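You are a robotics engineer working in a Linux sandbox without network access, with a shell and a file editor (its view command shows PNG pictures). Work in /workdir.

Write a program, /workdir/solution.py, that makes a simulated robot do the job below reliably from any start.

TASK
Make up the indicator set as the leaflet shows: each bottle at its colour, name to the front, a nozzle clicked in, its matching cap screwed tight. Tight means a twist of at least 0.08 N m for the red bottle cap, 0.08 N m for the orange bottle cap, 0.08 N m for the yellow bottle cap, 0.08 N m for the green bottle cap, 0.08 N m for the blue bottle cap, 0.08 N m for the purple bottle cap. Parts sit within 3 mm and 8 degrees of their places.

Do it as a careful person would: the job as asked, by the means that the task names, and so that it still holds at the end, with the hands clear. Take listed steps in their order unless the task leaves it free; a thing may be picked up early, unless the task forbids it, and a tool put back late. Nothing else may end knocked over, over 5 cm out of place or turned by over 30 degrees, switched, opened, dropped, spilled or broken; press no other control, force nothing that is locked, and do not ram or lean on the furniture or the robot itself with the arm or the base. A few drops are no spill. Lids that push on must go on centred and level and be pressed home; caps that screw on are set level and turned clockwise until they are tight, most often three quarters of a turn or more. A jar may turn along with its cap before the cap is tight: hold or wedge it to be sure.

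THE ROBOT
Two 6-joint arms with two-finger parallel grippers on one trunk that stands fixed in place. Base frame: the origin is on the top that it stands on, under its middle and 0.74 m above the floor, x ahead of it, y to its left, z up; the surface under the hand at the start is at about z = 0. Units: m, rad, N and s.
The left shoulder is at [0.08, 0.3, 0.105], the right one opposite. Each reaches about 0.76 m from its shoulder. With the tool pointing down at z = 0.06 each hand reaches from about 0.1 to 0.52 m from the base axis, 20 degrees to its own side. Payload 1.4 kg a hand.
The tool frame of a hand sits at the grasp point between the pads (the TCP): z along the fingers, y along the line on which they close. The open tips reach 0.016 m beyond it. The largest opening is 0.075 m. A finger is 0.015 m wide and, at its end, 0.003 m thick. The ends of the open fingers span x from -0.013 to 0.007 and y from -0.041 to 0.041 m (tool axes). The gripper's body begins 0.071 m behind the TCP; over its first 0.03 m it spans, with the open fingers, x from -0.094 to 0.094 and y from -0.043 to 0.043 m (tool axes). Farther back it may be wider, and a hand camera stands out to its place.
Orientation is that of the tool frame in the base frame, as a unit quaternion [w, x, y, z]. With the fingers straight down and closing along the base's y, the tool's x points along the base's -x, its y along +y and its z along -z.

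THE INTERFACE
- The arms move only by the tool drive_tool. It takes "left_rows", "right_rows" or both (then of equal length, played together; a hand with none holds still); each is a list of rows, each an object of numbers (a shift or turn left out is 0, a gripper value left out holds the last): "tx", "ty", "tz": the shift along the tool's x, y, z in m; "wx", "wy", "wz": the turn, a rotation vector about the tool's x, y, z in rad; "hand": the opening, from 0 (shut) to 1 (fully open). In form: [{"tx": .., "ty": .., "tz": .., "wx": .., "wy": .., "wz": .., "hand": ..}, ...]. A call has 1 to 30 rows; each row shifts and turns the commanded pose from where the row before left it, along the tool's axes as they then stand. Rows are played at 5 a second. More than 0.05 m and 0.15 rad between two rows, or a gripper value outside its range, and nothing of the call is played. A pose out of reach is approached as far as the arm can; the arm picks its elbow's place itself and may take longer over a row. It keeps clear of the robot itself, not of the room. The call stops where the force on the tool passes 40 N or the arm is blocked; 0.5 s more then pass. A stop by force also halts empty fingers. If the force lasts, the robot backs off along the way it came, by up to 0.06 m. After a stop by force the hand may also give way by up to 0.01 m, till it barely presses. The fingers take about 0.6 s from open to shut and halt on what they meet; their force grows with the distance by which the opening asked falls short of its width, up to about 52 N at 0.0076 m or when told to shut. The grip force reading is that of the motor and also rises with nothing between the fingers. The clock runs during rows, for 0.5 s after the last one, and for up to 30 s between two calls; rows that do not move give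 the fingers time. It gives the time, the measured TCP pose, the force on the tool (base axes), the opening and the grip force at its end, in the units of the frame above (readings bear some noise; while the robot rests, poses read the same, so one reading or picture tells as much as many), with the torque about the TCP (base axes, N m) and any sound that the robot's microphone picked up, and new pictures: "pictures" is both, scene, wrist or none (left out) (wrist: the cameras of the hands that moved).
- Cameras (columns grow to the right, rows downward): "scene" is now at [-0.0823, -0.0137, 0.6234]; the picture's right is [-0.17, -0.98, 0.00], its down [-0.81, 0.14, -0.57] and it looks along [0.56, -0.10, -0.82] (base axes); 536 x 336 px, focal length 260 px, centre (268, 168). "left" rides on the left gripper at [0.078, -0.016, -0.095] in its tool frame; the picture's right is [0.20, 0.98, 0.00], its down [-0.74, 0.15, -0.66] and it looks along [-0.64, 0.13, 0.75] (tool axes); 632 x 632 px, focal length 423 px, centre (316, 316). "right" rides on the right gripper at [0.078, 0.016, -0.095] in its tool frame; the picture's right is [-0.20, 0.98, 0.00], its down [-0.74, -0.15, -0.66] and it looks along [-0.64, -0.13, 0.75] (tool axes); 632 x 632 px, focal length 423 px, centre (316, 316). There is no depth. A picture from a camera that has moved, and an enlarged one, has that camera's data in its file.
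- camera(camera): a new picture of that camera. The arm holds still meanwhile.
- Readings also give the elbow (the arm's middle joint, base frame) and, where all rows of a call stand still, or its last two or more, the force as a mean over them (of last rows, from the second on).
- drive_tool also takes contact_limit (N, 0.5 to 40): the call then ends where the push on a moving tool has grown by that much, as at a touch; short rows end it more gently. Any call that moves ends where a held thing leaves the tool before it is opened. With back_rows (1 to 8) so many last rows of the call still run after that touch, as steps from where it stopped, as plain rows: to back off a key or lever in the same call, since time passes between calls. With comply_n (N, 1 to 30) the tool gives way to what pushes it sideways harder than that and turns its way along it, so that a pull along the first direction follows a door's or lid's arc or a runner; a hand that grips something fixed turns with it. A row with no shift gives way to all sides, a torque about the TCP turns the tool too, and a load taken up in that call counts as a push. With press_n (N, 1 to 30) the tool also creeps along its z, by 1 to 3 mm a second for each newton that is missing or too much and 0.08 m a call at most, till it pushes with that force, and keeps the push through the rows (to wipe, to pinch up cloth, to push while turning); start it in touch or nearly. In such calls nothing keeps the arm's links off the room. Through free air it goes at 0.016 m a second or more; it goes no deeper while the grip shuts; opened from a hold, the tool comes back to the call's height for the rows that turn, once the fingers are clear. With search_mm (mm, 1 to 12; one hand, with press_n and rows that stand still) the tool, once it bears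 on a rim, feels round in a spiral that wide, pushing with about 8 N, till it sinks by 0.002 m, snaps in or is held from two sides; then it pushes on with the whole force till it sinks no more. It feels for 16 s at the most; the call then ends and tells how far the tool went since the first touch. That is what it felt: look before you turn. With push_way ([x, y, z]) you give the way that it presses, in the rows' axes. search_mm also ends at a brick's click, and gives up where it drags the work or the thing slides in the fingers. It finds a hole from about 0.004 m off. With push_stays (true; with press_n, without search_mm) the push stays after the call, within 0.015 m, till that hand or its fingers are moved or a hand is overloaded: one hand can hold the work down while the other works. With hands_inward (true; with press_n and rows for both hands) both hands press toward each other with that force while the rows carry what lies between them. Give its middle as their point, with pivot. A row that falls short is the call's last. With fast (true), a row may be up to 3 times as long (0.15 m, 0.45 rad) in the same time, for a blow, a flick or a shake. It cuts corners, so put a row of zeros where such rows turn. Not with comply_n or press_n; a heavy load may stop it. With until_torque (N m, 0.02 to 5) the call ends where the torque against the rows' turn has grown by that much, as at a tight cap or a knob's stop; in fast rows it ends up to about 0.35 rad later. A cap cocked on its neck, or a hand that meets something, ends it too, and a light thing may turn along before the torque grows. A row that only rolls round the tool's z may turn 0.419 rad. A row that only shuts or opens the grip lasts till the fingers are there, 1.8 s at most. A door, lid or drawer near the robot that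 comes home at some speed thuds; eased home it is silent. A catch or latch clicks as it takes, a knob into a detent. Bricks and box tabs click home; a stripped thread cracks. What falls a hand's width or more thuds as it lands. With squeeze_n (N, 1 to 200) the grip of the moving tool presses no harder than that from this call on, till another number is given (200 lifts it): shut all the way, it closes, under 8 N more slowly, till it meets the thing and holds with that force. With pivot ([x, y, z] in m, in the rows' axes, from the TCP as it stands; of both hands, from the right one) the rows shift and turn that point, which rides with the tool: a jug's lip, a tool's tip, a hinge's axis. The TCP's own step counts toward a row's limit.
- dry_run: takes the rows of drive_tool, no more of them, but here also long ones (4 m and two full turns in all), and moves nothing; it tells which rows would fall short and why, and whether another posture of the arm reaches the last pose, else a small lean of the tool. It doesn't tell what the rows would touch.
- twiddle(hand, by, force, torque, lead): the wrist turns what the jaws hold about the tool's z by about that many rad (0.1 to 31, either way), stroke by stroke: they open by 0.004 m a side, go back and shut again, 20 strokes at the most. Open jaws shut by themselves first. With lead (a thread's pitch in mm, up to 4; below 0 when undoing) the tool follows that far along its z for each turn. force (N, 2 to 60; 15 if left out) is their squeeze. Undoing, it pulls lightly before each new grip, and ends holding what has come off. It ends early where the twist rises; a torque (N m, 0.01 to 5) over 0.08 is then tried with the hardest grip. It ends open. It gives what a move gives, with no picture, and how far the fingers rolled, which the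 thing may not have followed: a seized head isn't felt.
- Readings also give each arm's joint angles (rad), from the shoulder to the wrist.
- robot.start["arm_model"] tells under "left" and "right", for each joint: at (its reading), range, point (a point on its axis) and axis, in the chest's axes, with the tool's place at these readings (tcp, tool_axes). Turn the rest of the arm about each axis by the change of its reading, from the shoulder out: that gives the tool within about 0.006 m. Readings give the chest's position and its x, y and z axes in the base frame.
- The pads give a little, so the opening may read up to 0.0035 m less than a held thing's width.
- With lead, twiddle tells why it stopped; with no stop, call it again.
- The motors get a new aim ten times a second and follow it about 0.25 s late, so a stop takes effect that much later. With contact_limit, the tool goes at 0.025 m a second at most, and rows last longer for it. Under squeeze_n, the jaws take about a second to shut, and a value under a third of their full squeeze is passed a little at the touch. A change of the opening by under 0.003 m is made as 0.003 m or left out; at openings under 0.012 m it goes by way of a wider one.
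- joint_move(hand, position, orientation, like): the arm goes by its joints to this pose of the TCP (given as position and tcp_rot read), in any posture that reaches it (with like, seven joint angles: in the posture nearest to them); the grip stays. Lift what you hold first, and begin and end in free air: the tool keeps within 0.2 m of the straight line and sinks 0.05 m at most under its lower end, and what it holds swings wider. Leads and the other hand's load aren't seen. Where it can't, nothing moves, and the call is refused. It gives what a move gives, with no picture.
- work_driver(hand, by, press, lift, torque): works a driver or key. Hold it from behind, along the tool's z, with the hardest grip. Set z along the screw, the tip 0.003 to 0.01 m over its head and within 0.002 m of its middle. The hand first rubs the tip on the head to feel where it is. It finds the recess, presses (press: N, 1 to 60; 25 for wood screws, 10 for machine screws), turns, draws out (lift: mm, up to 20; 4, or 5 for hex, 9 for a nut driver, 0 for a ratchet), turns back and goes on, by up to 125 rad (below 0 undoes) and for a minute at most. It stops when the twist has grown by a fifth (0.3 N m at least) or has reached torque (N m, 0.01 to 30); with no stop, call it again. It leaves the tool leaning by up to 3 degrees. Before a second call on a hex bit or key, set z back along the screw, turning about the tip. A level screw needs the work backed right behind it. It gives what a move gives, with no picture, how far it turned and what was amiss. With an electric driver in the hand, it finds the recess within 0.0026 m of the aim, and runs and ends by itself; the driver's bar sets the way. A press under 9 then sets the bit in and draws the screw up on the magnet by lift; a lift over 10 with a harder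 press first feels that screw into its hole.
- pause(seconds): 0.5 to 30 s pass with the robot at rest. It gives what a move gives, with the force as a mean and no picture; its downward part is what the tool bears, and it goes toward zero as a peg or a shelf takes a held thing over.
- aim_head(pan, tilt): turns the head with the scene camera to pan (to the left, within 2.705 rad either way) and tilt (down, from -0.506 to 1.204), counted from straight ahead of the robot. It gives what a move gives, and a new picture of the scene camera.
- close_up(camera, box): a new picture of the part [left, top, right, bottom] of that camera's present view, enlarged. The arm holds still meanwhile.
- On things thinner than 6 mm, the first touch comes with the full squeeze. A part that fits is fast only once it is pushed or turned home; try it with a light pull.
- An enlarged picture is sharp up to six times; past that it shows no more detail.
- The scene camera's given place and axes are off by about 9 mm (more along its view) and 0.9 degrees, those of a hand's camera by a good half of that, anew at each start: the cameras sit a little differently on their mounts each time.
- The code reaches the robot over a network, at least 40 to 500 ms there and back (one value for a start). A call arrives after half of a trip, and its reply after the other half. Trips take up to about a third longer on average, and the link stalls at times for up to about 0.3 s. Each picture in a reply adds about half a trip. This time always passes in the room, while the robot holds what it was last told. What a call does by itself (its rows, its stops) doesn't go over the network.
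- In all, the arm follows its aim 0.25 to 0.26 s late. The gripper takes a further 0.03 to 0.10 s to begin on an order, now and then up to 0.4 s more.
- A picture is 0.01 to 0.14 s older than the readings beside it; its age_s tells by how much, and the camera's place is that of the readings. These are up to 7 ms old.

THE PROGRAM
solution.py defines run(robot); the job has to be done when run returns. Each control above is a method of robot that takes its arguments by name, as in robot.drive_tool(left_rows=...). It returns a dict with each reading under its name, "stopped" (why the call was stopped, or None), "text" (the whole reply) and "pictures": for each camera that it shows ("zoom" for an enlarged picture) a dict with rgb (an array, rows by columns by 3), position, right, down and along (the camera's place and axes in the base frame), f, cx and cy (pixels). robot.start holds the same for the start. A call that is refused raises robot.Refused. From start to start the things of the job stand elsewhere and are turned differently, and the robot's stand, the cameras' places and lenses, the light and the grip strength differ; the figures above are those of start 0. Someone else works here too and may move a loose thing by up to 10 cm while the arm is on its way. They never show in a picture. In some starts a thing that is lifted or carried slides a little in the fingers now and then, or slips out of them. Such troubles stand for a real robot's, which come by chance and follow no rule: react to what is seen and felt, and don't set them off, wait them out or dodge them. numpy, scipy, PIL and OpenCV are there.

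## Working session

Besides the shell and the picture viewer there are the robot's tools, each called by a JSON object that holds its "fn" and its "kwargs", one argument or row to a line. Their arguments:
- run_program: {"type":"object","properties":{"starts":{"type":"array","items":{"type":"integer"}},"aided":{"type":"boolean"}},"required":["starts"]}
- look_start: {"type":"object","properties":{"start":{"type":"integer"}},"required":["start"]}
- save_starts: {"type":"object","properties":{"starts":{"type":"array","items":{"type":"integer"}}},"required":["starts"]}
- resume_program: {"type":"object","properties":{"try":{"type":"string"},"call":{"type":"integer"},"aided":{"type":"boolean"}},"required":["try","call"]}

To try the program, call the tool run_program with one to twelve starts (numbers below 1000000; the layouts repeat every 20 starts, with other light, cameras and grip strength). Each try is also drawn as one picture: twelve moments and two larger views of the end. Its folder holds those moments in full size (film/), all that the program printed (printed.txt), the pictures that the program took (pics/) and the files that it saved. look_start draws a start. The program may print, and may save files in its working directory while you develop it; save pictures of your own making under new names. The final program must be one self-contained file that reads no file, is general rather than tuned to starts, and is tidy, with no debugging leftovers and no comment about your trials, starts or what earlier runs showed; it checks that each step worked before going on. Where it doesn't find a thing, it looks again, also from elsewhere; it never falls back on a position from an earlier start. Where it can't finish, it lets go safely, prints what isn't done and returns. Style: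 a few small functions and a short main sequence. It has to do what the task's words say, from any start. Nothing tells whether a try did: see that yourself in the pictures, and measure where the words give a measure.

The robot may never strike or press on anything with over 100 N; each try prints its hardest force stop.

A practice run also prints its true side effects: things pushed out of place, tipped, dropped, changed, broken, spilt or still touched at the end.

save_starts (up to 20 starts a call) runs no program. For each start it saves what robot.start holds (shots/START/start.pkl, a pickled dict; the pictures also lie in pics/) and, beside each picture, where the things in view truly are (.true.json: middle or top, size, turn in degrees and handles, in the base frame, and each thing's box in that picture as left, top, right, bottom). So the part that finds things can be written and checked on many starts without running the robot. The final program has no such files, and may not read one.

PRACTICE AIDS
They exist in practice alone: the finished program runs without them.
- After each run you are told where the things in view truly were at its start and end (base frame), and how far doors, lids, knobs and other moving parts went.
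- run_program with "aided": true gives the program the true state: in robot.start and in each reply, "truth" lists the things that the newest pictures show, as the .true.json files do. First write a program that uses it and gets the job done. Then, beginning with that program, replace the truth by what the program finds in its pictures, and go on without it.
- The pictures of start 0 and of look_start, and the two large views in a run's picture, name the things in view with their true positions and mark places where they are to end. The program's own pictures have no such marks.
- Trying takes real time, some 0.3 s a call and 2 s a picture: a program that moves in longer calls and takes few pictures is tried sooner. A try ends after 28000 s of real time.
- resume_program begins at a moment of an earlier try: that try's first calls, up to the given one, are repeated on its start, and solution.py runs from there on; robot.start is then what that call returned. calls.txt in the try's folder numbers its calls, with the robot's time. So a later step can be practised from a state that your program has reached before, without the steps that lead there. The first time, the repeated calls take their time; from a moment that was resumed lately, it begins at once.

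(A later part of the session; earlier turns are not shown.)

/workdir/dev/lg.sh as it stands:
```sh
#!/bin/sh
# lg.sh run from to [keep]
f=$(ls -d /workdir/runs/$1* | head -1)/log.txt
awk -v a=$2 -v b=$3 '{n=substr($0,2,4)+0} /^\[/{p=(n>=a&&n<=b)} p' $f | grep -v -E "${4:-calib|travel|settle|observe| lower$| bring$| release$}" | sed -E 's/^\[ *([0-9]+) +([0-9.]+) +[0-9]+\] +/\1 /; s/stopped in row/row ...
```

View /tmp/a.png

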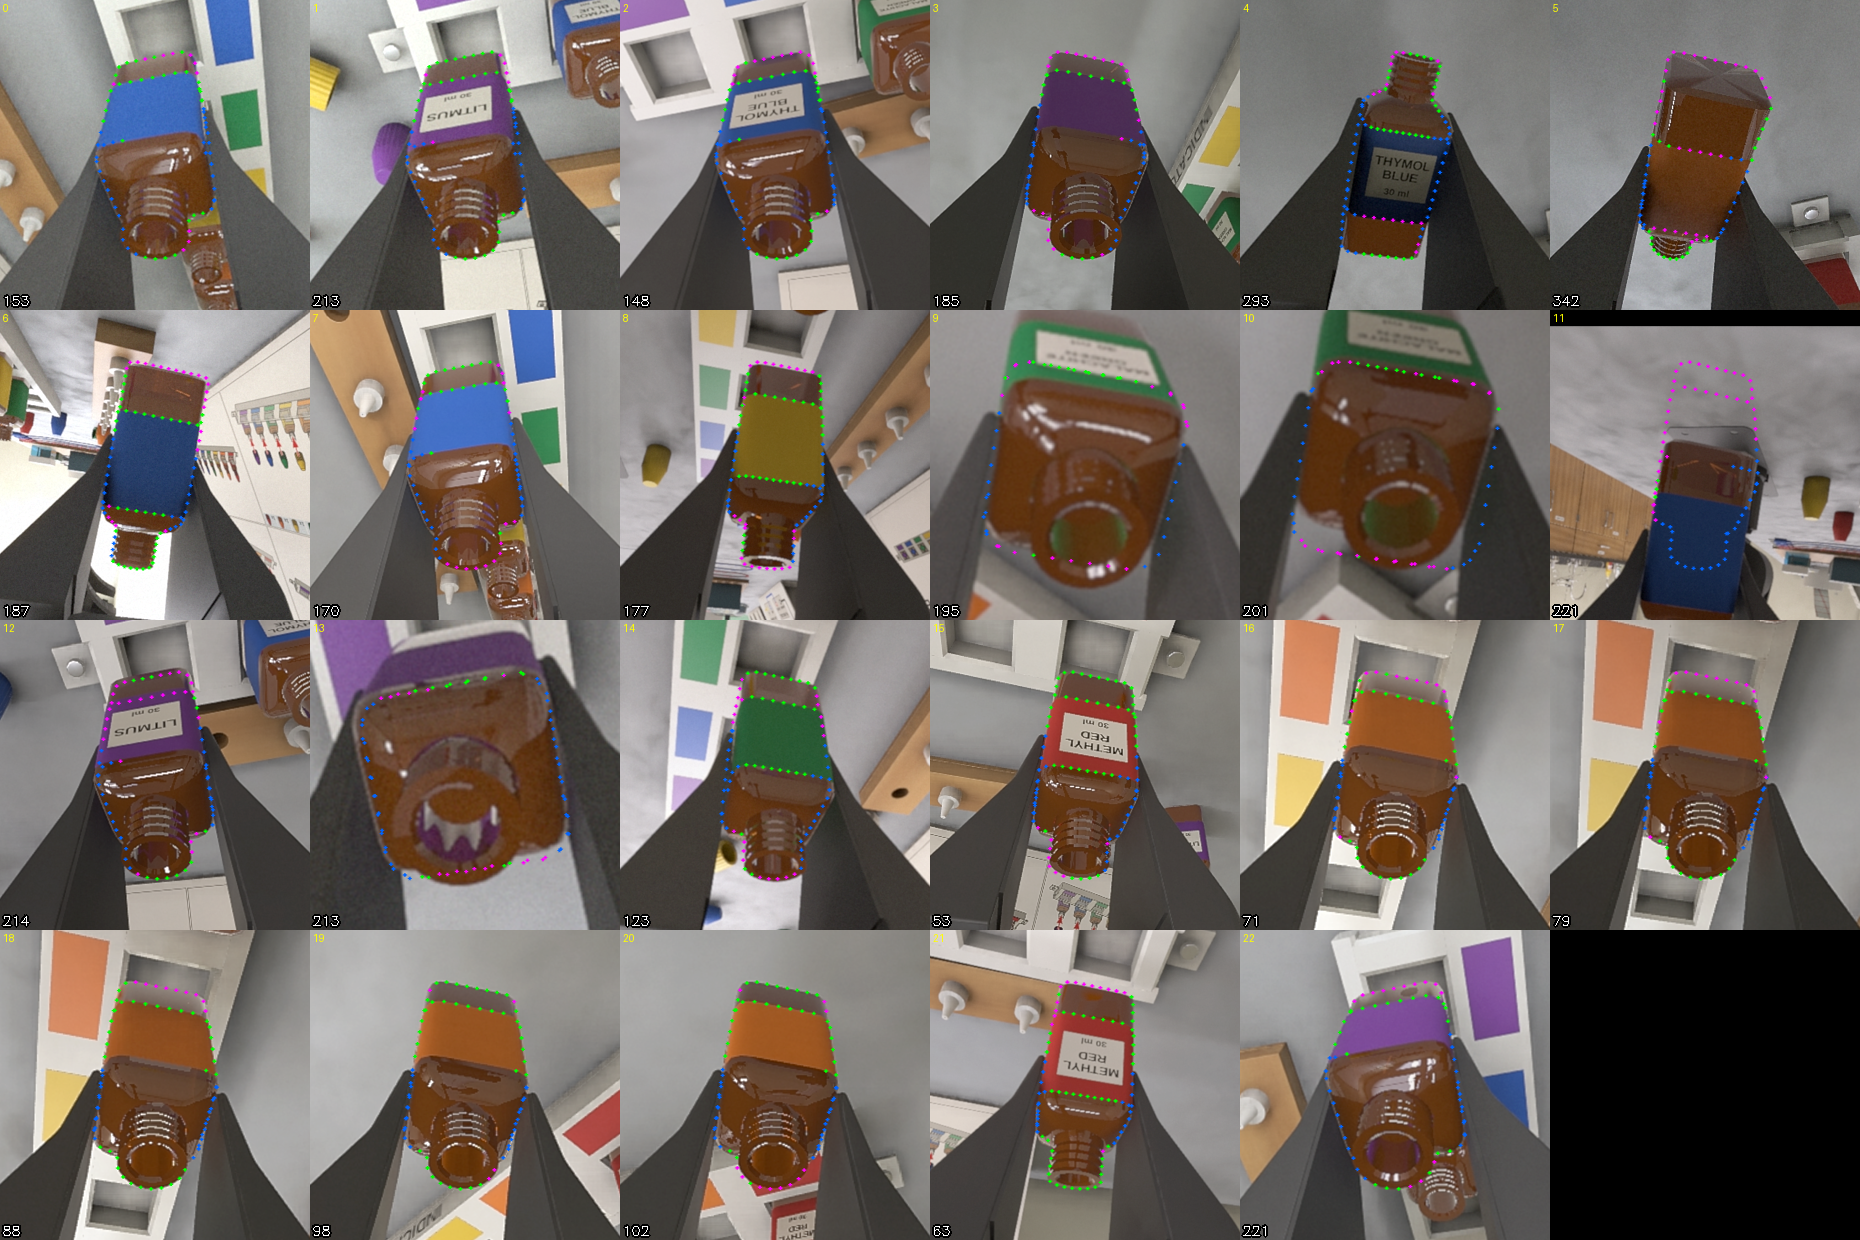

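```bash
cd /workdir && for a in "023_start24 153" "023_start24 213" "023_start27 148" "029_start60 187" "031_start80 177" "045_start125 53" "045_start128 63" "045_start136 221"; do set -- $a; echo "== $a"; W=170 dev/lg.sh $1/ $2 $(($2+16)) 'calib|travel|settle|observe| lower$| bring$| release$|feel_in|SNAP|plan|pick|set_in|rack_b' | head -7; done 2>&1 | head -80
```

```text
== 023_start24 153
awk: fatal: cannot open file `/workdir/runs/023_start24/calls.txt/log.txt' for reading: Not a directory
== 023_start24 213
awk: fatal: cannot open file `/workdir/runs/023_start24/calls.txt/log.txt' for reading: Not a directory
== 023_start27 148
awk: fatal: cannot open file `/workdir/runs/023_start27/calls.txt/log.txt' for reading: Not a directory
== 029_start60 187
awk: fatal: cannot open file `/workdir/runs/029_start60/calls.txt/log.txt' for reading: Not a directory
== 031_start80 177
awk: fatal: cannot open file `/workdir/runs/031_start80/calls.txt/log.txt' for reading: Not a directory
== 045_start125 53
awk: fatal: cannot open file `/workdir/runs/045_start125/calls.txt/log.txt' for reading: Not a directory
== 045_start128 63
awk: fatal: cannot open file `/workdir/runs/045_start128/calls.txt/log.txt' for reading: Not a directory
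== 045_start136 221
awk: fatal: cannot open file `/workdir/runs/045_start136/calls.txt/log.txt' for reading: Not a directory
```

```bash
cd /workdir && for a in "023_start24 153" "023_start24 213" "023_start27 148" "029_start60 187" "031_start80 177" "045_start125 53" "045_start128 63" "045_start136 221"; do set -- $a; echo "== $a"; W=170 dev/lg.sh $1 $2 $(($2+16)) 'calib|travel|settle|observe| lower$| bring$| release$|feel_in|SNAP|plan|pick|set_in|rack_b' | head -6; grep -m2 mount runs/$1/log.txt; done 2>&1 | head -80
```

```text
== 023_start24 153
153 hold [ 0. -0.  0. -0. -0.  0.] foot [0.0 0.0 0.0 | -0.0 -0.0 0.0] score 0.55 shown 0.54
154 right {'cl': 5} tool (272.5,-151.6,77.0 h-90 l179.9) w31.5 F [0.3, -0.4, 0.1] g 22.6 
160 right {'cl': 5} tool (270.6,-149.7,64.9 h-91 l179.1) w31.5 F [0.1, 0.2, 0.5] g 23.6 stop: row 8 TOUCH {}
161 right {'search_mm': 4, 'press_n': 8} tool (269.5,-148.8,52.0 h-90 l178.5) w31.5 F [-0.2, 0.3, -0.9] g 22.8 stop: row 2 it sank and bears again, or is held from two {'
164 rise blue bottle 1.1 [0.1 0.0 1.1 | -0.2 0.4 -0.3] score 0.81 shown 1.00
[   3    4.0     7]   mount left [-0.1 1.8 -0.1 | 0.2 0.0 -0.1] 0.92
[   6    7.2    12]   mount right [3.0 5.5 -5.5 | -0.5 -0.2 0.3] 0.94
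== 023_start24 213
213 hold [0. 0. 0. 0. 0. 0.] foot [0.0 0.0 0.0 | -0.0 0.0 0.0] score 0.55 shown 0.54
215 right {'cl': 5} tool (268.2,-205.4,79.1 h179 l179.8) w31.5 F [0.0, 0.1, -0.2] g 22.4 
217 right {'cl': 5} tool (267.2,-205.3,51.9 h180 l179.2) w31.5 F [0.1, 0.7, 2.2] g 22.7 
220 rise purple bottle 0.2 [-0.0 -0.2 0.2 | 0.1 0.3 0.6] score 0.85 shown 1.00
220 check_set
222 rise red bottle 0.5 [0.0 0.2 0.5 | -0.1 0.4 -0.2] score 0.98 shown 1.00
[   3    4.0     7]   mount left [-0.1 1.8 -0.1 | 0.2 0.0 -0.1] 0.92
[   6    7.2    12]   mount right [3.0 5.5 -5.5 | -0.5 -0.2 0.3] 0.94
== 023_start27 148
148 hold [-0.  0.  0.  0. -0. -0.] foot [0.0 0.0 0.0 | 0.0 0.0 -0.0] score 0.52 shown 0.57
149 right {'cl': 5} tool (287.1,-161.8,78.1 h-179 l179.9) w31.6 F [-0.2, 0.6, 0.1] g 25.2 
156 right {'cl': 5} tool (287.5,-160.6,64.5 h-179 l179.4) w31.6 F [0.3, -0.8, -0.7] g 25.7 stop: row 8 TOUCH {}
157 right {'search_mm': 4, 'press_n': 8} tool (287.3,-160.2,51.9 h-179 l179.0) w31.6 F [2.2, -1.5, 9.0] g 25.7 stop:  {'went': [-0.0002, 0.0001, 0.0]}
160 rise blue bottle 0.1 [-0.1 0.1 0.1 | -0.1 0.4 0.0] score 0.68 shown 1.00
[   3    4.5     8]   mount left [2.4 -2.6 -3.7 | 0.3 0.0 -0.3] 0.95
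[   6    8.3    15]   mount right [-6.0 0.8 1.5 | -0.6 0.1 0.3] 0.95
== 029_start60 187
187 hold [-0.  0.  0.  0.  0.  0.] foot [0.0 0.0 0.0 | 0.0 0.0 0.0] score 0.52 shown 0.64
189 left {'cl': 5} tool (338.2,6.3,52.0 h90 l129.8) w31.5 F [-0.8, -0.5, 0.3] g 25.6 
190 left {'cl': 5} tool (341.3,3.6,40.0 h89 l129.1) w31.5 F [-0.2, 1.4, 4.2] g 25.8 
200 right {'cl': 8} tool (340.7,3.2,51.7 h179 l169.9) w48.3 F [0.7, 0.7, 0.0] g 0.1 
[   3    4.1     9]   mount left [-1.8 1.3 -2.0 | 0.5 -0.1 -0.3] 0.93
[   6    8.0    14]   mount right [-4.0 0.1 3.8 | 0.0 0.3 -0.1] 0.93
== 031_start80 177
177 hold [ 0.  0.  0. -0. -0. -0.] foot [0.0 0.0 0.0 | 0.0 -0.0 0.0] score 0.47 shown 0.68
178 left {'cl': 5} tool (227.4,-132.0,72.9 h90 l159.5) w31.6 F [0.2, -0.9, 0.0] g 25.9 
182 left {'cl': 5} tool (226.9,-131.0,50.5 h89 l159.0) w31.6 F [1.2, 0.1, -0.2] g 25.1 
185 rise yellow bottle -0.2 [0.3 -0.0 -0.2 | 0.8 0.8 -0.7] score 0.69 shown 0.87
189 left {'cl': 8} tool (158.0,270.4,51.2 h-155 l170.0) w47.6 F [0.7, -0.1, 0.6] g 0.1 
191 left {'squeeze_n': 25} tool (160.1,270.6,49.5 h-155 l169.8) w31.3 F [0.7, -0.6, 0.1] g 25.9 
[   3    4.0     8]   mount left [-1.2 -0.5 5.6 | 0.1 0.4 -0.0] 0.94
[   6    7.8    13]   mount right [-4.1 1.3 1.4 | -0.7 -0.1 0.2] 0.92
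== 045_start125 53
53 hold [0.8 0.2 0.9 0.  0.8 0. ] foot [-1.3 0.1 -1.1 | -0.0 0.8 -0.0] score 0.64 shown 0.70
55 left {'cl': 5} tool (273.3,121.8,76.1 h180 l168.7) w31.5 F [0.8, -0.7, 0.0] g 22.2 
59 left {'cl': 5} tool (274.7,123.4,50.9 h180 l169.2) w31.5 F [0.9, 0.6, 0.5] g 22.3 stop: row 10 TOUCH {}
62 rise red bottle 0.3 [0.1 -0.3 0.3 | 0.0 0.8 0.2] score 0.82 shown 1.00
66 left {'cl': 8} tool (190.0,167.0,50.0 h116 l179.8) w47.5 F [-0.2, -0.5, 0.2] g 0.0 
67 left {'squeeze_n': 25} tool (189.3,167.1,48.9 h116 l179.7) w31.5 F [-0.6, -0.3, 1.3] g 20.2 
[   3    4.4    11]   mount left [3.4 3.9 -10.2 | 0.1 -0.1 -0.2] 0.93
[   6    8.4    18]   mount right [-6.1 -9.0 14.1 | -0.0 0.1 -0.0] 1.0
== 045_start128 63
63 hold [-1.1 -0.2 -0.1 -0.1  0.3 -0. ] foot [0.7 -0.1 0.5 | 0.1 0.3 0.0] score 0.68 shown 0.72
65 left {'cl': 5} tool (296.8,85.2,77.8 h178 l159.7) w31.5 F [1.2, -1.3, 0.5] g 22.7 
67 left {'cl': 5} tool (298.4,85.6,55.7 h178 l159.7) w31.5 F [0.5, 0.5, -0.1] g 22.6 stop: row 10 TOUCH {}
70 rise red bottle 1.1 [0.1 -0.0 1.1 | -0.6 1.3 -0.2] score 0.75 shown 1.00
74 left {'cl': 8} tool (216.0,95.2,51.5 h153 l179.7) w47.4 F [0.7, 0.2, 0.1] g 0.2 
76 left {'squeeze_n': 25} tool (214.7,96.3,48.1 h153 l179.7) w31.5 F [0.7, 0.4, 0.8] g 20.3 
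[   3    3.9    12]   mount left [-6.3 6.5 3.5 | -0.3 0.0 0.0] 0.91
[   6    7.2    19]   mount right [-1.0 -0.8 4.2 | -0.6 -0.0 0.3] 1.0
== 045_start136 221
221 hold [ 0.  0.  0.  0. -0. -0.] foot [0.0 0.0 0.0 | -0.0 0.0 0.0] score 0.36 shown 0.63
222 right {'cl': 5} tool (178.2,-265.2,75.4 h-90 l170.2) w31.5 F [-0.2, -1.0, 0.5] g 20.1 
225 right {'cl': 5} tool (176.6,-262.3,71.2 h-90 l170.4) w31.5 F [0.3, 0.7, -0.8] g 20.3 stop: row 4 TOUCH {}
226 right {'search_mm': 4, 'press_n': 8} tool (176.5,-261.9,58.4 h-90 l170.7) w31.5 F [0.0, 0.2, -0.6] g 20.8 stop: row 2 it sank and bears again, or is held from two {'w
229 rise purple bottle 0.4 [0.1 -0.1 0.4 | 0.1 0.0 0.2] score 0.92 shown 1.00
229 check_bottles
[   3    3.8     8]   mount left [7.7 -2.2 -4.7 | 0.4 0.1 -0.2] 0.98
[   6    7.0    14]   mount right [-4.4 0.3 -1.6 | -0.5 -0.0 0.3] 0.98
```

```bash
cd /workdir && cat src/f_bench.py
```

```text
# ---------------------------------------------------------------- the bench and the things on it

@dataclass(eq=False)
class Thing:
    kind: str
    colour: str = None
    pose: np.ndarray = None  # None while its place is not known
    last_seen: np.ndarray = None
    sharpness: float = 0.0  # pixels per m in the picture that gave the pose
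    placed: bool = False  # at its place in the set
    done: bool = False  # and there for good: clicked in or screwed tight
    tries: int = 0
    turned: float = 0.0  # how far a cap has been screwed on
    searches: int = 0  # how often it has been looked for everywhere in vain
    faces: np.ndarray = field(default_factory=lambda: np.zeros(4))  # the evidence for a bottle's name on each

    def __str__(self):
        return " ".join(filter(None, (self.colour, self.kind)))

    @property
    def may_have_fallen(self):
        return self.kind in WIDTH and self.last_seen is not None

    def lose(self):
        if self.pose is not None:
            self.last_seen, self.pose, self.searches = at(self.pose) * [1, 1, 0], None, 0
        self.placed = self.done = False

    def weigh_faces(self, evidence):
        """Take in more evidence for a bottle's name on each face, and turn its pose to suit the likeliest."""
        faces = 0.7 * self.faces + evidence
        self.pose, self.faces = self.pose @ turn(2, faces.argmax() * np.pi / 2), np.roll(faces, -faces.argmax())

    def pieces(self, sunk=False):
        return shape(self.kind, self.colour)[sunk and self.kind in ("bottle", "nozzle"):]

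    def bodies(self):
        if self.kind == "rack":
            return [apply(self.pose, box([-50, 28], [-198, 198], [0, 22]))]
        return [apply(self.pose, piece.corners) for piece in self.pieces()]

    def middle(self, pose=None):
        return at((self.pose if pose is None else pose) @ shift(z=HEIGHT.get(self.kind, 0) / 2))


def standing(T):
    return lean(T) < 45 * DEG


def is_sunk(T):
    """Whether a part at T stands in a hole."""
    return bool(standing(T) and T[2, 3] > 2 * MM)


def lying(kind, x, y, bearing):
    """The pose of a part on its side, with its middle over (x, y)."""
    return shift(x, y, WIDTH[kind] / 2) @ turn(2, bearing) @ turn(1, np.pi / 2) @ shift(z=-HEIGHT[kind] / 2)


def attitudes(thing):
    """The poses in which a thing may rest round the origin, in groups: upright, on its side and, after a fall,
    a cap upside down or a bottle on one of its blunt edges."""
    bearings = np.arange(0, 360, {"block": 4, "bottle": 15}.get(thing.kind, 20)) * DEG
    groups = [turn(2, bearings[:{"block": 45, "bottle": 6}.get(thing.kind, 1)])]
    if thing.kind in WIDTH:
        groups.append(lying(thing.kind, 0, 0, bearings))
    if thing.kind == "cap" and thing.may_have_fallen:
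        groups.append(shift(z=[HEIGHT["cap"]]) @ DOWN)
    if thing.kind == "bottle" and thing.may_have_fallen:
        groups.append(shift(z=0.0045) @ groups[1] @ turn(2, np.pi / 4))
    return groups


def blobs(view, thing):
    """The points of the table over which the view shows a patch of the thing's colour, the plainest first."""
    image = view.feature(max(thing.pieces(), key=lambda piece: piece.weight).feature)
    if thing.kind == "nozzle":
        size = int(0.03 * view.f / view.pose[2, 3]) | 1
        image = cv2.morphologyEx(image, cv2.MORPH_TOPHAT, np.ones((size, size))) / 2
    mask = cv2.morphologyEx(((image > 0.5) * view.open).astype(np.uint8), cv2.MORPH_OPEN, np.ones((3, 3)))
    _, labels, stats, centres = cv2.connectedComponentsWithStats(mask)
    points = view.on_level(centres[1:], min(HEIGHT.get(thing.kind, 0.03) / 2, 0.035))
    areas = stats[1:, 4] * (np.linalg.norm(points - at(view.pose), axis=1) / view.f) ** 2
    strengths = np.bincount(labels.ravel(), image.ravel())[1:] / stats[1:, 4]
    least = {"block": 2000, "nozzle": 60}.get(thing.kind, 150) * MM ** 2
    return [points[i] for i in np.argsort(-np.minimum(areas, 3 * least) * strengths)
            if areas[i] > least and view.pixels_per_m(shift(*points[i])) > 800]


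def on_faces(view, T, heights):
    """For each face of a bottle at T, the pixels at these heights (mm) that the view shows well."""
    for F in T @ turn(2, np.arange(4) * np.pi / 2):
        points = apply(F, box([-16], np.linspace(-9, 9, 7), heights))
        facing = unit(at(view.pose) - points.mean(0)) @ -F[:3, 0]
        uv = view.project(points)
        yield uv[(sample(view.open, uv) > 0.99) & (facing > max(0.2, 300 / view.pixels_per_m(F)))]


def read_faces(view, T):
    """For each face of a bottle at T: above 0 where the view shows the name on it, below where it shows none."""
    pale = [sample(view.feature("hsv"), uv)[:, 1] < 0.33 for uv in on_faces(view, T, np.linspace(28, 43, 6))]
    return np.array([np.clip((p.mean() - 0.35) / 0.3, -1, 1) * len(p) / 42 if len(p) > 20 else 0 for p in pale])


def wears(view, T, colour):
    """Whether a bottle at T shows a sleeve of this colour."""
    uv = np.vstack(list(on_faces(view, T, [21, 23, 30, 36, 42, 48])))
    vivid = sample(view.feature("hsv"), uv)[:, 1] > 0.33
    return vivid.sum() > 4 and sample(view.feature(colour), uv[vivid]).mean() > 0.5


class Bench:
    """The robot, and what is known of the things before it."""

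    def __init__(self, robot):
        self.robot = robot
        self.arms = [Arm(self, side) for side in SIDE]
        for arm in self.arms:
            arm.take_readings(robot.start)
        self.rack, self.leaflet, self.block = Thing("rack", done=True), Thing("leaflet"), Thing("block")
        self.bottles = [Thing("bottle", colour) for colour in COLOURS]
        self.caps = [Thing("cap", colour) for colour in COLOURS]
        self.nozzles = [Thing("nozzle") for _ in COLOURS]
        self.parts = self.bottles + self.caps + self.nozzles
        self.things = [self.rack, self.leaflet, self.block] + self.parts
        self.overview, self.head_correction = robot.start["pictures"]["scene"], np.eye(4)
        self.block_shift = np.zeros(3)  # how far the robot has slid the block
        self.clicks = []  # where the tool was whenever a click was heard

    def call(self, control, **arguments):
        try:
            reply = getattr(self.robot, control)(**arguments)
        except self.robot.Refused as refusal:
            raise Failure(f"the robot refused a call: {refusal}") from refusal
        if "left_position" in reply:
            for arm in self.arms:
                arm.take_readings(reply)
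        if any(sound in str(reply.get("heard")) for sound in ("snap", "click")):
            self.clicks.append(min((arm.tool for arm in self.arms), key=lambda tool: tool[2, 3]))
        return reply

    def has_clicked(self, place):
        return any(np.linalg.norm((at(tool) - at(place))[:2]) < SOCKET_PITCH / 2 for tool in self.clicks)

    def loose(self):
        held = [arm.load for arm in self.arms]
        return [thing for thing in [self.block] + self.parts if not thing.placed and thing not in held]

    def obstacles(self, arm, besides=None):
        """What is in the way of an arm. To get at a part that has given trouble, it may go nearer to the stand."""
        held = [other.load for other in self.arms]
        stand = twist(sum(other.errors[6:12] for other in self.arms) / 2)
        stand = shift(-0.005 * min(besides.tries if besides else 0, 3)) @ stand
        return [(t.kind, t.pose) for t in self.things if t.pose is not None and t is not besides and t not in held] \
            + [("pole", stand)] + [("arm foot", stand @ arm_base(side)) for side in SIDE] \
            + [("parked arm", stand @ arm_base(other.side)) for other in self.arms if arm not in (other, None)]

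    def place(self, kind, i):
        """Where a part is to end, at the rack's i-th colour."""
        return self.rack.pose @ shift(0, (2.5 - i) * SOCKET_PITCH, SOCKET_FLOOR + SEAT[kind])

    def seats(self, kind):
        """The poses in which a loose part may sit in a hole or on a neck."""
        free = [i for i in range(6) if kind in WIDTH and self.bottles[i].placed != (kind == "bottle")]
        seats = [self.place(kind, i) @ shift(z=RESTING[kind]) for i in free]
        if kind == "nozzle" and self.block.pose is not None:
            seats[:0] = self.block.pose @ shift(0, (2.5 - np.arange(6)) * HOLE_PITCH, BLOCK_TOP - STEM)
        return seats

    def on_bench(self, point):
        x, y, _ = at(inv(self.rack.pose) @ shift(*point))
        return point[0] > 0.03 and x < 0.45 and abs(y) < 0.6

    def tops(self, point, reach=0.0):
        """The heights of the tops within reach of a point: the table's, the block's, the rack's."""
        ball = np.array([[*point[:2], 0, 0]])
        return [0] + [top for slab, top in ((self.block, BLOCK_TOP), (self.rack, RACK_TOP)) if slab.pose is not None
                      and clearance(ball, [(slab.kind, slab.pose)], table=False) <= reach]

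    def head_view(self, picture):
        view = View(picture, picture_pose(picture) @ self.head_correction)
        return view.without([body for arm in self.arms for body in arm.bodies()])

    def view_of(self, thing, T, view):
        """The view without what stands before this thing at T."""
        eye, middle = at(view.pose), thing.middle(T)
        far = np.linalg.norm(middle - eye) - 0.006 if thing.kind in WIDTH else np.inf
        before = [part for part in self.parts if part.pose is not None and np.linalg.norm(part.middle() - eye) < far]
        ahead = np.array([[[*middle[:2], 0, 0]], [[*(middle + 5 * MM * unit(eye - middle))[:2], 0, 0]]])
        for slab in (self.rack, self.block):
            if slab.pose is not None and T[2, 3] < 0.02:
                gaps = clearance(ahead, [(slab.kind, slab.pose)], 0.1, table=False)
                before += [slab] * int(0 < gaps[1] < gaps[0])
        return view.without([body for other in before if other is not thing for body in other.bodies()])

    def sight_rack(self, arm, view):
        """Calibrate an arm on the rack, if its camera's view shows enough of it."""
        pieces, T, doubt, tool = self.rack.pieces(), self.rack.pose, arm.doubt, arm.tool
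        view = self.view_of(self.rack, T, view)
        tags = view.project(apply(T, np.array([piece.corners.mean(0) for piece in pieces[:6]])))
        if sample(view.open, tags).sum() < 1.5 or view.pixels_per_m(T) < 900:
            return
        shifts, turns = doubt / MM / 2, doubt / MM / 8
        if doubt > 0.004:
            poses = [T @ turn(2, a * turns * DEG) @ shift(z=z * doubt) for a in np.linspace(-1.5, 1.5, 7)
                     for z in (-0.4, 0, 0.4)]
            T, _ = search(pieces[:6], poses, view, doubt * 1.3, 0.004)
            T = fit(pieces[:6], T, [view], spread_in(tool, T, 8, 4), 8 * MM).pose
            shifts, turns = 8, 4
        found = fit(pieces, T, [view], spread_in(tool, T, shifts, turns), 3 * MM)
        if found.score > 0.55 and found.shown > 0.12:
            S = spread(shifts, turns)
            arm.calibrate(self.rack.pose @ inv(found.pose) @ tool, S @ inv(found.information + np.eye(6)) @ S)

    def trace(self, thing, view, poses, radius, pieces=None):
        """Fit a thing that rests in one of the poses, within the radius. The camera's height may be off."""
        view, pieces = self.view_of(thing, poses[0], view), pieces or thing.pieces(is_sunk(poses[0]))
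        step = np.clip(radius / 5, 1.5 * MM, 3 * MM if thing.kind == "nozzle" else 5 * MM)
        T, _ = search(pieces, poses, view, radius, step)
        middle = thing.middle(T)
        sight = (middle - at(view.pose)) / (middle - at(view.pose))[2]
        if view.pixels_per_m(T) > 1800:
            T, _ = search(pieces, shift(*np.outer(sight, [0, -0.005, 0.005])) @ T, view, 1.5 * step, step / 2)
        frame = shift(*thing.middle(T)) @ turn(2, heading(T[:3, 2]))
        found = fit(pieces, T, [view], spread_in(frame, T, [5, 5, 3], [0, 0, 12]), 1.5 * step)
        if thing.kind == "bottle" and standing(T) and 0.45 < found.score < 0.75:  # it may be turned otherwise
            for start in found.pose @ turn(2, np.array([-15, 15]) * DEG):
                turned = fit(pieces, start, [view], spread([5, 5, 3], [0, 0, 12]), 1.5 * step)
                found = turned if turned.score > found.score + 0.08 else found
        if thing.may_have_fallen and thing.kind != "nozzle" and abs(T[2, 2]) < 0.7 and found.score < 0.85:
            propped = fit(pieces, found.pose, [view], spread_in(frame, found.pose, [5, 5, 5], [0, 15, 12]), 8 * MM)
            found = propped if propped.score > found.score + 0.12 else found
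        found.pose = shift(*sight * (middle - thing.middle(found.pose))[2]) @ found.pose
        return found

    def note(self, thing, view, found):
        """Take over a fitted pose, unless a much sharper picture has given nearly the same."""
        sharpness = view.pixels_per_m(found.pose) * found.shown
        moved = np.inf if thing.pose is None else apart(thing.pose, found.pose)
        if moved > 0.02:
            thing.faces = np.zeros(4)
        if moved > 0.008 or sharpness > 0.7 * thing.sharpness:
            thing.pose, thing.sharpness = found.pose, sharpness
        if thing.kind == "bottle":
            thing.weigh_faces(read_faces(self.view_of(thing, found.pose, view), found.pose))
        for other in self.loose():
            if other.pose is not None and other is not thing and self.block not in (thing, other) \
                    and np.linalg.norm((other.middle() - thing.middle())[:2]) < WIDTH[thing.kind] * 0.75:
                other.lose()

    def confirm(self, thing, view):
        """Whether the view shows the thing at its place. One that plainly is not there is lost."""
        if thing.pose is None or view.pixels_per_m(thing.pose) < 800 \
                or not sample(view.open, view.project(np.vstack(thing.bodies() + [thing.middle()]))).any():
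            return False
        if thing is self.block:  # its long edges would leave a search free to slide it
            found = fit(thing.pieces(), thing.pose, [self.view_of(thing, thing.pose, view)],
                        spread([4, 4, 0], [0, 0, 2]), 8 * MM)
        else:
            found = self.trace(thing, view, [thing.pose], 0.012)
        if thing.kind == "nozzle" and 0.35 < found.score < 0.6:  # in the hand's shadow it is partly the darker
            shaded = self.trace(thing, view, [found.pose], 0.004, shape("nozzle", "shaded")[is_sunk(found.pose):])
            found = shaded if shaded.score > 0.65 else found
        if found.score > 0.7 - 0.22 * found.shown and found.shown > 0.4:
            self.note(thing, view, found)
            return True
        if found.score < 0.35 and found.shown > 0.8 and view.pixels_per_m(thing.pose) > 0.6 * thing.sharpness:
            thing.lose()
        return False

    def spots(self, thing, view, known):
        """The points of the table over which the view shows the thing's colour, clear of the known things.
        For a part that may have fallen, the tops of the rack and the block are looked over as well."""
        covers = [[body for t in known for body in t.bodies()]]
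        if thing.may_have_fallen:
            covers.append([body for t in known if t not in (self.rack, self.block) for body in t.bodies()]
                          + [apply(self.rack.pose, tag.corners) for tag in self.rack.pieces()[:6]])
        spots = []
        for cover in covers:
            spots += [spot for spot in blobs(view.without(cover, 5), thing) if self.on_bench(spot)
                      and (thing.pose is None or np.linalg.norm(spot - thing.middle()) < 0.15)
                      and all(np.linalg.norm(spot - other) > 0.005 for other in spots)][:4]
        return spots

    def fits_at(self, thing, view, spot):
        """Fits of a part that is seen over a spot of the table, in each attitude and on each top it may rest on."""
        radius, sight = 0.024 if thing.kind == "bottle" else 0.012, spot - at(view.pose)
        for top in (0, BLOCK_TOP, RACK_TOP)[:3 if thing.may_have_fallen else 1]:
            point = spot + sight * top / sight[2]
            for poses in attitudes(thing) * (top in self.tops(point, radius + 0.008)):
                found = self.trace(thing, view, shift(*point[:2], top) @ poses, radius)
                under, near = (self.tops(thing.middle(found.pose), reach) for reach in (0, 0.008))
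                if thing.kind == "nozzle" and thing.may_have_fallen and RACK_TOP in near and found.score < 0.88:
                    continue  # the rack is white, too
                if top in near and top >= max(under):
                    yield found

    def block_fits_at(self, view, spot):
        """The fit of the block that is seen over a spot. Its long edges leave it free to slide: an end has to show."""
        found = self.trace(self.block, view, shift(*spot[:2]) @ attitudes(self.block)[0], 0.05)
        found = self.trace(self.block, view, found.pose @ shift(y=np.arange(-0.12, 0.121, 0.008)), 0.005)
        ends = view.project(apply(found.pose, box([-10, 0, 10], [-140, 140], [16])))
        return [found] * bool(sample(self.view_of(self.block, found.pose, view).open, ends).sum() > 1.5)

    def detect(self, thing, view):
        """Look for a thing wherever the view shows nothing known that is as large as it.
        After searches in vain, a poorer fit will do."""
        def is_free(T):
            return all(t.kind != thing.kind or np.linalg.norm(t.middle() - thing.middle(T)) > 0.013 for t in known)

        def is_sound(found):
            least = (0.8 if thing.kind == "cap" else 0.68) - 0.05 * min(thing.searches, 3)
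            return found.score > least and found.shown > 0.45 \
                and found.score * found.shown > 0.42 and is_free(found.pose) \
                and (thing.kind != "bottle" or wears(view, found.pose, thing.colour))

        def merit(found):  # what lies low is the likelier
            return found.score + 0.3 * found.shown - 2 * found.pose[2, 3]

        known = [t for t in self.things if t is not thing and t.pose is not None
                 and (t.placed or WIDTH.get(t.kind, 1) >= WIDTH.get(thing.kind, 1))]
        seated = ([self.trace(thing, view, [T], 0.004)] for T in self.seats(thing.kind)
                  if is_free(T) and view.pixels_per_m(T) > 800)
        loose = (self.block_fits_at(view, spot) if thing is self.block else self.fits_at(thing, view, spot)
                 for spot in self.spots(thing, view, known))
        for fits in itertools.chain(seated, loose):
            found = max(filter(is_sound, fits), key=merit, default=None)
            if found:
                thing.lose()
                self.note(thing, view, found)
                return True
        return False

    def observe(self, view):
        """Bring the loose things' places up to date. Gives those that the view shows."""
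        seen = [thing for thing in self.loose() if self.confirm(thing, view)]
        for thing in self.loose():
            if thing not in seen and (thing.pose is None or thing.kind != "nozzle"):
                if self.detect(thing, view):
                    seen.append(thing)
                elif thing.kind == "nozzle":
                    break
        return [thing for thing in seen if thing.pose is not None]
```

```bash
cd /workdir && cat src/g_look.py src/d_room.py; sed -n 1,40p src/a_geo.py; cat dev/ed.py; grep -n -B6 -A6 "stopped on its way" runs/045_start120/log.txt | cut -c1-250 | head -60
```

```text
# ---------------------------------------------------------------- looking round

def look_from(arm, tools, costs):
    """Look from the cheapest of the tool poses that the arm can get to."""
    for i in np.argsort(costs)[:4]:
        if np.isfinite(costs[i]):
            with suppress(NoWay):
                arm.travel(arm.joints_for(tools[i]), OPEN)
                return arm.look()
    raise NoWay(f"the {arm.side} arm finds no place to look from")


def look_at(bench, point, liking=lambda eyes: RANDOM.uniform(0, 0.6, len(eyes))):
    """Look at a point with the better placed hand; liking rates the ways from the point to the camera."""
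    offers = []
    for arm in bench.arms:
        tools, costs = arm.viewpoints(point)
        eyes = at(tools @ arm.mount) - point
        way = np.linalg.norm(arm.joints_for(tools) - arm.q, axis=1)
        costs = costs + 3 * np.linalg.norm(eyes, axis=1) + 0.2 * np.nan_to_num(way) - liking(unit(eyes))
        offers.append((arm, tools, costs + RANDOM.uniform(0, 0.1, len(costs))))
    return look_from(*min(offers, key=lambda offer: offer[2].min()))


def zoom_on(bench, corners):
    """An enlarged view of the scene camera that takes in the corners; None if they are out of its picture."""
    for arm in bench.arms:
        arm.park()
    size = np.array(bench.overview["rgb"].shape[1::-1])
    uv = View(bench.overview, picture_pose(bench.overview) @ bench.head_correction).project(corners)
    low, high = np.clip(uv.min(0), 0, size).astype(int), np.clip(uv.max(0), 0, size).astype(int)
    if (high - low).min() > 20:
        reply = bench.call("close_up", camera="scene", box=[*low.tolist(), *high.tolist()])
        return bench.head_view(reply["pictures"]["zoom"])


def views_of_bench(bench, likely_place):
    """Views over the whole bench, nearest to the likely place first: from the head, then twice from the hands."""
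    def nearest_first(xs, ys):
        spots = [at(bench.rack.pose @ shift(x, y)) for x in xs for y in ys]
        while spots:
            yield spots.pop(np.argmin([np.linalg.norm(spot - likely_place()) for spot in spots]))

    for spot in nearest_first((-0.08, 0.13), (-0.3, 0, 0.3)):
        view = zoom_on(bench, spot + box([-130, 130], [-175, 175], [0, 60]))
        if view:
            yield view
    for _ in range(2):
        for spot in nearest_first((-0.1, 0.04, 0.18), np.arange(-0.45, 0.46, 0.15)):
            with suppress(NoWay):
                yield look_at(bench, spot)


def survey(bench):
    """Look round until the places of all loose things are known, or there is nowhere left to look."""
    def missing():
        return [thing for thing in bench.loose() if thing.pose is None and thing.searches <= thing.tries]

    def likely_place():
        thing = missing()[0]
        side = {"bottle": 0.35, "cap": -0.4}.get(thing.kind, 0)
        return at(bench.rack.pose @ shift(0.05, side)) if thing.last_seen is None else thing.last_seen

    for _ in range(2):
        if missing() and missing()[0].last_seen is not None:
            with suppress(NoWay):
                bench.observe(look_at(bench, likely_place()))
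    views = views_of_bench(bench, likely_place)
    while missing() and (view := next(views, None)):
        bench.observe(view)
    for thing in missing():
        thing.searches += 1


def find_rack(bench):
    """Find the rack with the scene camera, turning the head if need be, and correct that camera's pose on it."""
    pieces = bench.rack.pieces()
    for pan in (0, 0.35, -0.35, None):
        view = View(bench.overview, picture_pose(bench.overview))
        T, _ = search(pieces[:6], [shift(0.25, -0.05) @ turn(2, a * DEG) for a in range(-8, 9, 4)], view, 0.22, 0.007)
        T = fit(pieces[:6], T, [view], spread([10, 10, 0], [0, 0, 3]), 10 * MM).pose
        found = fit(pieces, T, [view], spread_in(view.pose, T, 6, 0.6), 4 * MM)
        if found.score > 0.6:
            bench.rack.pose, bench.head_correction = T, inv(view.pose) @ T @ inv(found.pose) @ view.pose
            return
        if pan is not None:
            bench.overview = bench.call("aim_head", pan=pan, tilt=0.95)["pictures"]["scene"]
    raise Failure("the rack is not to be seen")


def find_leaflet(bench):
    """Find the leaflet, for the arms to keep clear of. Where its foot meets the table tells how far off it is."""
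    view, pieces = bench.head_view(bench.overview), bench.leaflet.pieces()
    poses = [bench.rack.pose @ shift(0.2, y) @ turn(2, a * DEG) for a in range(-20, 21, 4) for y in (-0.1, 0.1)]
    T, _ = search(pieces, shift(z=0.006) @ poses @ LEAFLET_LEAN, view, 0.13, 0.008)
    sight = unit(at(T @ shift(z=0.15)) - at(view.pose))
    poses = [shift(*at(T) + sight * farther * MM) @ turn(2, heading(T[:, 0]) + a * DEG) @ LEAFLET_LEAN
             for a in range(-4, 5, 2) for farther in range(-40, 21, 10)]
    T, _ = search(pieces, poses, view, 0.015, 0.003)
    T = fit(pieces, T, [view], spread_in(shift(*at(T)), T, 10, [0, 1, 3]), 10 * MM).pose
    bench.leaflet.pose = shift(*view.on_level(view.project(at(T)), 0) - at(T)) @ T


def find_mount(arm):
    """Raise an arm to its parked posture, and learn where its camera sits from the fingers in its pictures."""
    pictures = [arm.bench.robot.start["pictures"][arm.side]]
    arm.swing(np.minimum(arm.q + [0, -0.1, 0, 0.1, 0, 0], JOINT_HIGH - 0.05))
    for roll in (0, 0.8, -0.8):
        arm.swing(PARKED + [0, 0, 0, 0, 0, roll], OPEN)
        pictures.append(arm.rest(pictures="wrist")["pictures"][arm.side])
        found = fit_mount(arm.side, pictures[-2:], arm.opening)
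        if found.score > 0.6:
            arm.mount = found.pose
            return
    raise Failure(f"the {arm.side} hand's camera does not see its fingers")


def calibrate(bench, arm):
    """Learn what an arm's readings miss, from views of the rack."""
    near = min((at(bench.place("bottle", i)) for i in range(1, 5)), key=lambda p: abs(p[1] - 0.08 * SIDE[arm.side]))
    for roll, slant, along in [(0, 10, 0), (50, 0, 0), (95, 15, 0), (10, 30, 0.1), (-50, 0, 0), (-95, 15, 0.03),
                               (-20, 0, 0.05), (30, 20, 0), (0, 0, 0), (-40, 20, 0), (70, 10, 0.05)]:
        tools, costs = arm.viewpoints(near - [0.02, along * SIDE[arm.side], -0.02])
        off = abs(arm.joints_for(tools)[:, 5] - roll * DEG) + abs(np.pi - lean(tools) - slant * DEG)
        with suppress(NoWay):
            look_from(arm, tools, 0.3 * costs + np.nan_to_num(off))
        if len(arm.sightings) >= 7:
            break
    if len(arm.sightings) < 4:
        raise Failure(f"the {arm.side} hand's camera does not see the rack well enough")


def get_ready(bench):
    find_rack(bench)
    find_leaflet(bench)
    for arm in bench.arms:
        find_mount(arm)
    for view in itertools.islice(views_of_bench(bench, lambda: at(bench.rack.pose)), 6):
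        bench.observe(view)
    for arm in bench.arms[::-1]:
        calibrate(bench, arm)


# ---------------------------------------------------------------- the room that things and arms take

# Upright prisms as x range, y range, z range and corner radius in mm. The tops that the fingers work on
# lie a little low. The rack is screwed to the middle of its bench, so it also carries the bench's bounds.
PRISMS = {"bottle": [(-16, 16, -16, 16, 0, 58, 5), (-9, 9, -9, 9, 0, 70, 9)],
          "nozzle": [(-8, 8, -8, 8, 0, 16, 8), (-4, 4, -4, 4, 0, 31, 4)],
          "cap": [(-13, 13, -13, 13, 0, 27, 13), (-11, 11, -11, 11, 0, 40, 11)],
          "block": [(-20, 20, -135, 135, 0, 11, 0)],
          "leaflet": [(-12, 150, -220, 220, -100, 305, 0)],
          "rack": [(-48, 26, -190, 190, 0, 21, 0), (-999, 999, 575, 999, 0, 999, 0),
                   (-999, 999, -999, -640, 0, 999, 0), (450, 999, -999, 999, 0, 999, 0)],
          "pole": [(-55, 55, -55, 55, 0, 700, 55)],
          "arm foot": [(-45, 45, -45, 45, 0, 140, 45), (-48, 48, -112, 112, 0, 38, 0)],
          "parked arm": [(-60, 340, -80, 80, 125, 500, 50)]}
PART_BALLS = {"bottle": [(0, 0, 17, 19), (0, 0, 42, 20), (0, 0, 67, 11)],
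              "nozzle": [(0, 0, 5, 5), (0, 0, 12, 8), (0, 0, 26, 4)],
              "cap": [(0, 0, 12, 13), (0, 0, 30, 10)]}
FINGER_BALLS = np.array([(x, r, z, r) for z, r, low, n in [(14.7, 1.3, -5, 2), (5, 2, -13, 3), (-6, 3, -20, 3),
                                                           (-18, 4.5, -27, 4), (-32, 7.5, -34, 4), (-52, 12, -43, 3)]
                         for x in np.linspace(low, 6 - z / 20 - r, n)]) * MM
BODY_BALLS = np.array([(x, y, -86, 19) for x in (-80, -50, -20, 5) for y in (-33, 0, 33)]
                      + [(-86, y, -62, 13) for y in (-32, -11, 11, 32)] + [(-62, y, -60, 13) for y in (-32, 32)]
                      + [(40, 0, -118, 25), (-44, 0, -130, 42), (-44, 0, -170, 42)]) * MM


def balls_at(T, balls):
    """Balls (n, 4) as centre and radius, moved to the poses T."""
    centres = apply(T, balls[:, :3])
    return np.concatenate([centres, np.broadcast_to(balls[:, 3:], centres.shape[:-1] + (1,))], -1)


def hand_balls(side, opening):
    fingers = FINGER_BALLS + [0, opening / 2, 0, 0]
    camera = [0.08, -0.016 * SIDE[side], -0.1, 0.028]
    return np.vstack([fingers, fingers * [1, -1, 1, 1], BODY_BALLS, camera])


def link_balls(shoulder, elbow, wrist):
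    upper = [(0, 0, 0.185, 0.045), (0, 0, UPPER_ARM, 0.06)]
    fore = [(0, 0, z, 0.042) for z in (0.08, 0.14, 0.2)]
    joints = [(0, 0, 0, 0.045), (-0.057, 0, 0.078, 0.046), (0.01, 0, 0.065, 0.045)]
    return np.concatenate([balls_at(frame, np.array(balls))
                           for frame, balls in ((shoulder, upper), (elbow, fore), (wrist, joints))], -2)


def clearance(balls, obstacles, enough=0.05, table=True):
    """The least gap between each set of balls (..., n, 4) and the obstacles, given as kind and pose."""
    flat = balls.reshape(-1, 4)
    gaps = np.minimum(flat[:, 2] - flat[:, 3] + (3 * MM if table else enough), enough)
    low, high = (np.ascontiguousarray((flat[:, :3] + s * (flat[:, 3:] + enough)).T) for s in (-1, 1))
    for kind, pose in obstacles:
        for prism in PRISMS[kind]:
            ends = apply(pose, box(prism[0:2], prism[2:4], prism[4:6]))
            near = np.flatnonzero(((low < ends.max(0)[:, None]) & (high > ends.min(0)[:, None])).all(0))
            bounds, corner = np.reshape(prism[:6], (3, 2)) * MM, prism[6] * MM
            out = abs(apply(inv(pose), flat[near, :3]) - bounds.mean(1)) - np.ptp(bounds, axis=1) / 2
            aside = np.linalg.norm(np.maximum(out[:, :2] + corner, 0), axis=1) - corner
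            gap = np.hypot(np.maximum(aside, 0), np.maximum(out[:, 2], 0)) - flat[near, 3]
            gaps[near] = np.minimum(gaps[near], gap)
    return gaps.reshape(balls.shape[:-1]).min(-1)
"""Make up the indicator set: bottles into the rack, nozzles into the bottles, caps screwed on.

Poses are 4x4 matrices in the base frame. A part's frame has its origin under its middle and z along
its axis; a bottle's name faces its -x. The parts' outlines are fitted to the camera pictures, the arms
are calibrated on the rack, and every grip and every fitting is checked before the next step.
"""
import copy
import itertools
from contextlib import suppress
from dataclasses import dataclass, field

import cv2
import numpy as np
from scipy.optimize import least_squares, linear_sum_assignment
from scipy.spatial.transform import Rotation

# ---------------------------------------------------------------- geometry

X, Y, Z = np.eye(3)
MM, DEG = 0.001, np.pi / 180


def shift(x=0.0, y=0.0, z=0.0):
    """Translation(s); the arguments may be arrays."""
    x, y, z = np.broadcast_arrays(x, y, z)
    T = np.tile(np.eye(4), x.shape + (1, 1))
    T[..., :3, 3] = np.stack([x, y, z], -1)
    return T


def turn(axis, angle):
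    """Rotation(s) about the coordinate axis 0, 1 or 2."""
    T = np.tile(np.eye(4), np.shape(angle) + (1, 1))
    i, j = (axis + 1) % 3, (axis + 2) % 3
    T[..., i, i] = T[..., j, j] = np.cos(angle)
    T[..., j, i], T[..., i, j] = np.sin(angle), -np.sin(angle)
    return T


def twist(d):
def sub(p,a,b):
    p='/workdir/src/'+p; s=open(p).read(); assert s.count(a)==1,(p,a,s.count(a)); open(p,'w').write(s.replace(a,b))
def between(p,a,b,new):
    "replace from the start of a up to the start of b"
    p='/workdir/src/'+p; s=open(p).read(); assert s.count(a)==1,(p,a,s.count(a)); i=s.index(a); j=s.index(b,i+1) if b else len(s); open(p,'w').write(s[:i]+new+s[j:])
591-[ 555 1131.3  1636]   calib right 35 jump [-0.3 -0.1 -0.0 | 0.0 0.0 0.1] resid [1.0 -0.2 -0.4 | -0.0 -0.2 0.1] sd [0.68 0.7  0.68 0.26 0.31 0.14]
592-[ 555 1131.3  1636]  SNAP screw_cap1
593-[ 555 1131.3  1636]  screw_cap 2
594-[ 555 1131.3  1636]   set_in yellow cap
595-[ 555 1131.3  1636]    plan yellow cap (140.7,-316.2,0.0 h2 l0.0) [0. 0. 0. 0.] left cost inf (134.4,-316.4,6.6 h2 l45.0) spot None cpu 0.3
596-[ 555 1131.3  1636]    draw_clear yellow cap
597:[ 557 1140.4  1646]     FAIL draw_clear the right arm was stopped on its way
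598:[ 557 1140.4  1646]    FAIL set_in the right arm was stopped on its way
599:[ 557 1140.4  1646]   FAIL screw_cap the right arm was stopped on its way
600-[ 557 1140.4  1646]  recover
601-[ 558 1141.3  1647]  screw_cap 3
602-[ 558 1141.3  1647]   set_in green cap
603-[ 558 1141.3  1648]    plan green cap (301.5,-492.6,12.5 h-24 l90.0) [0. 0. 0. 0.] right cost 7.08 (313.4,-497.9,21.5 h156 l180.0) spot (207.3,-440.0,12.5 h-150 l90.0) cpu 1.1
604-[ 558 1141.3  1648]    pick green cap
605-[ 560 1146.8  1653]     travel right 2 [-36.  21.  90.  69.   3. -11.] [1.2 8.1 5.7 | 0.3 -0.8 0.6] cpu 0.3
```

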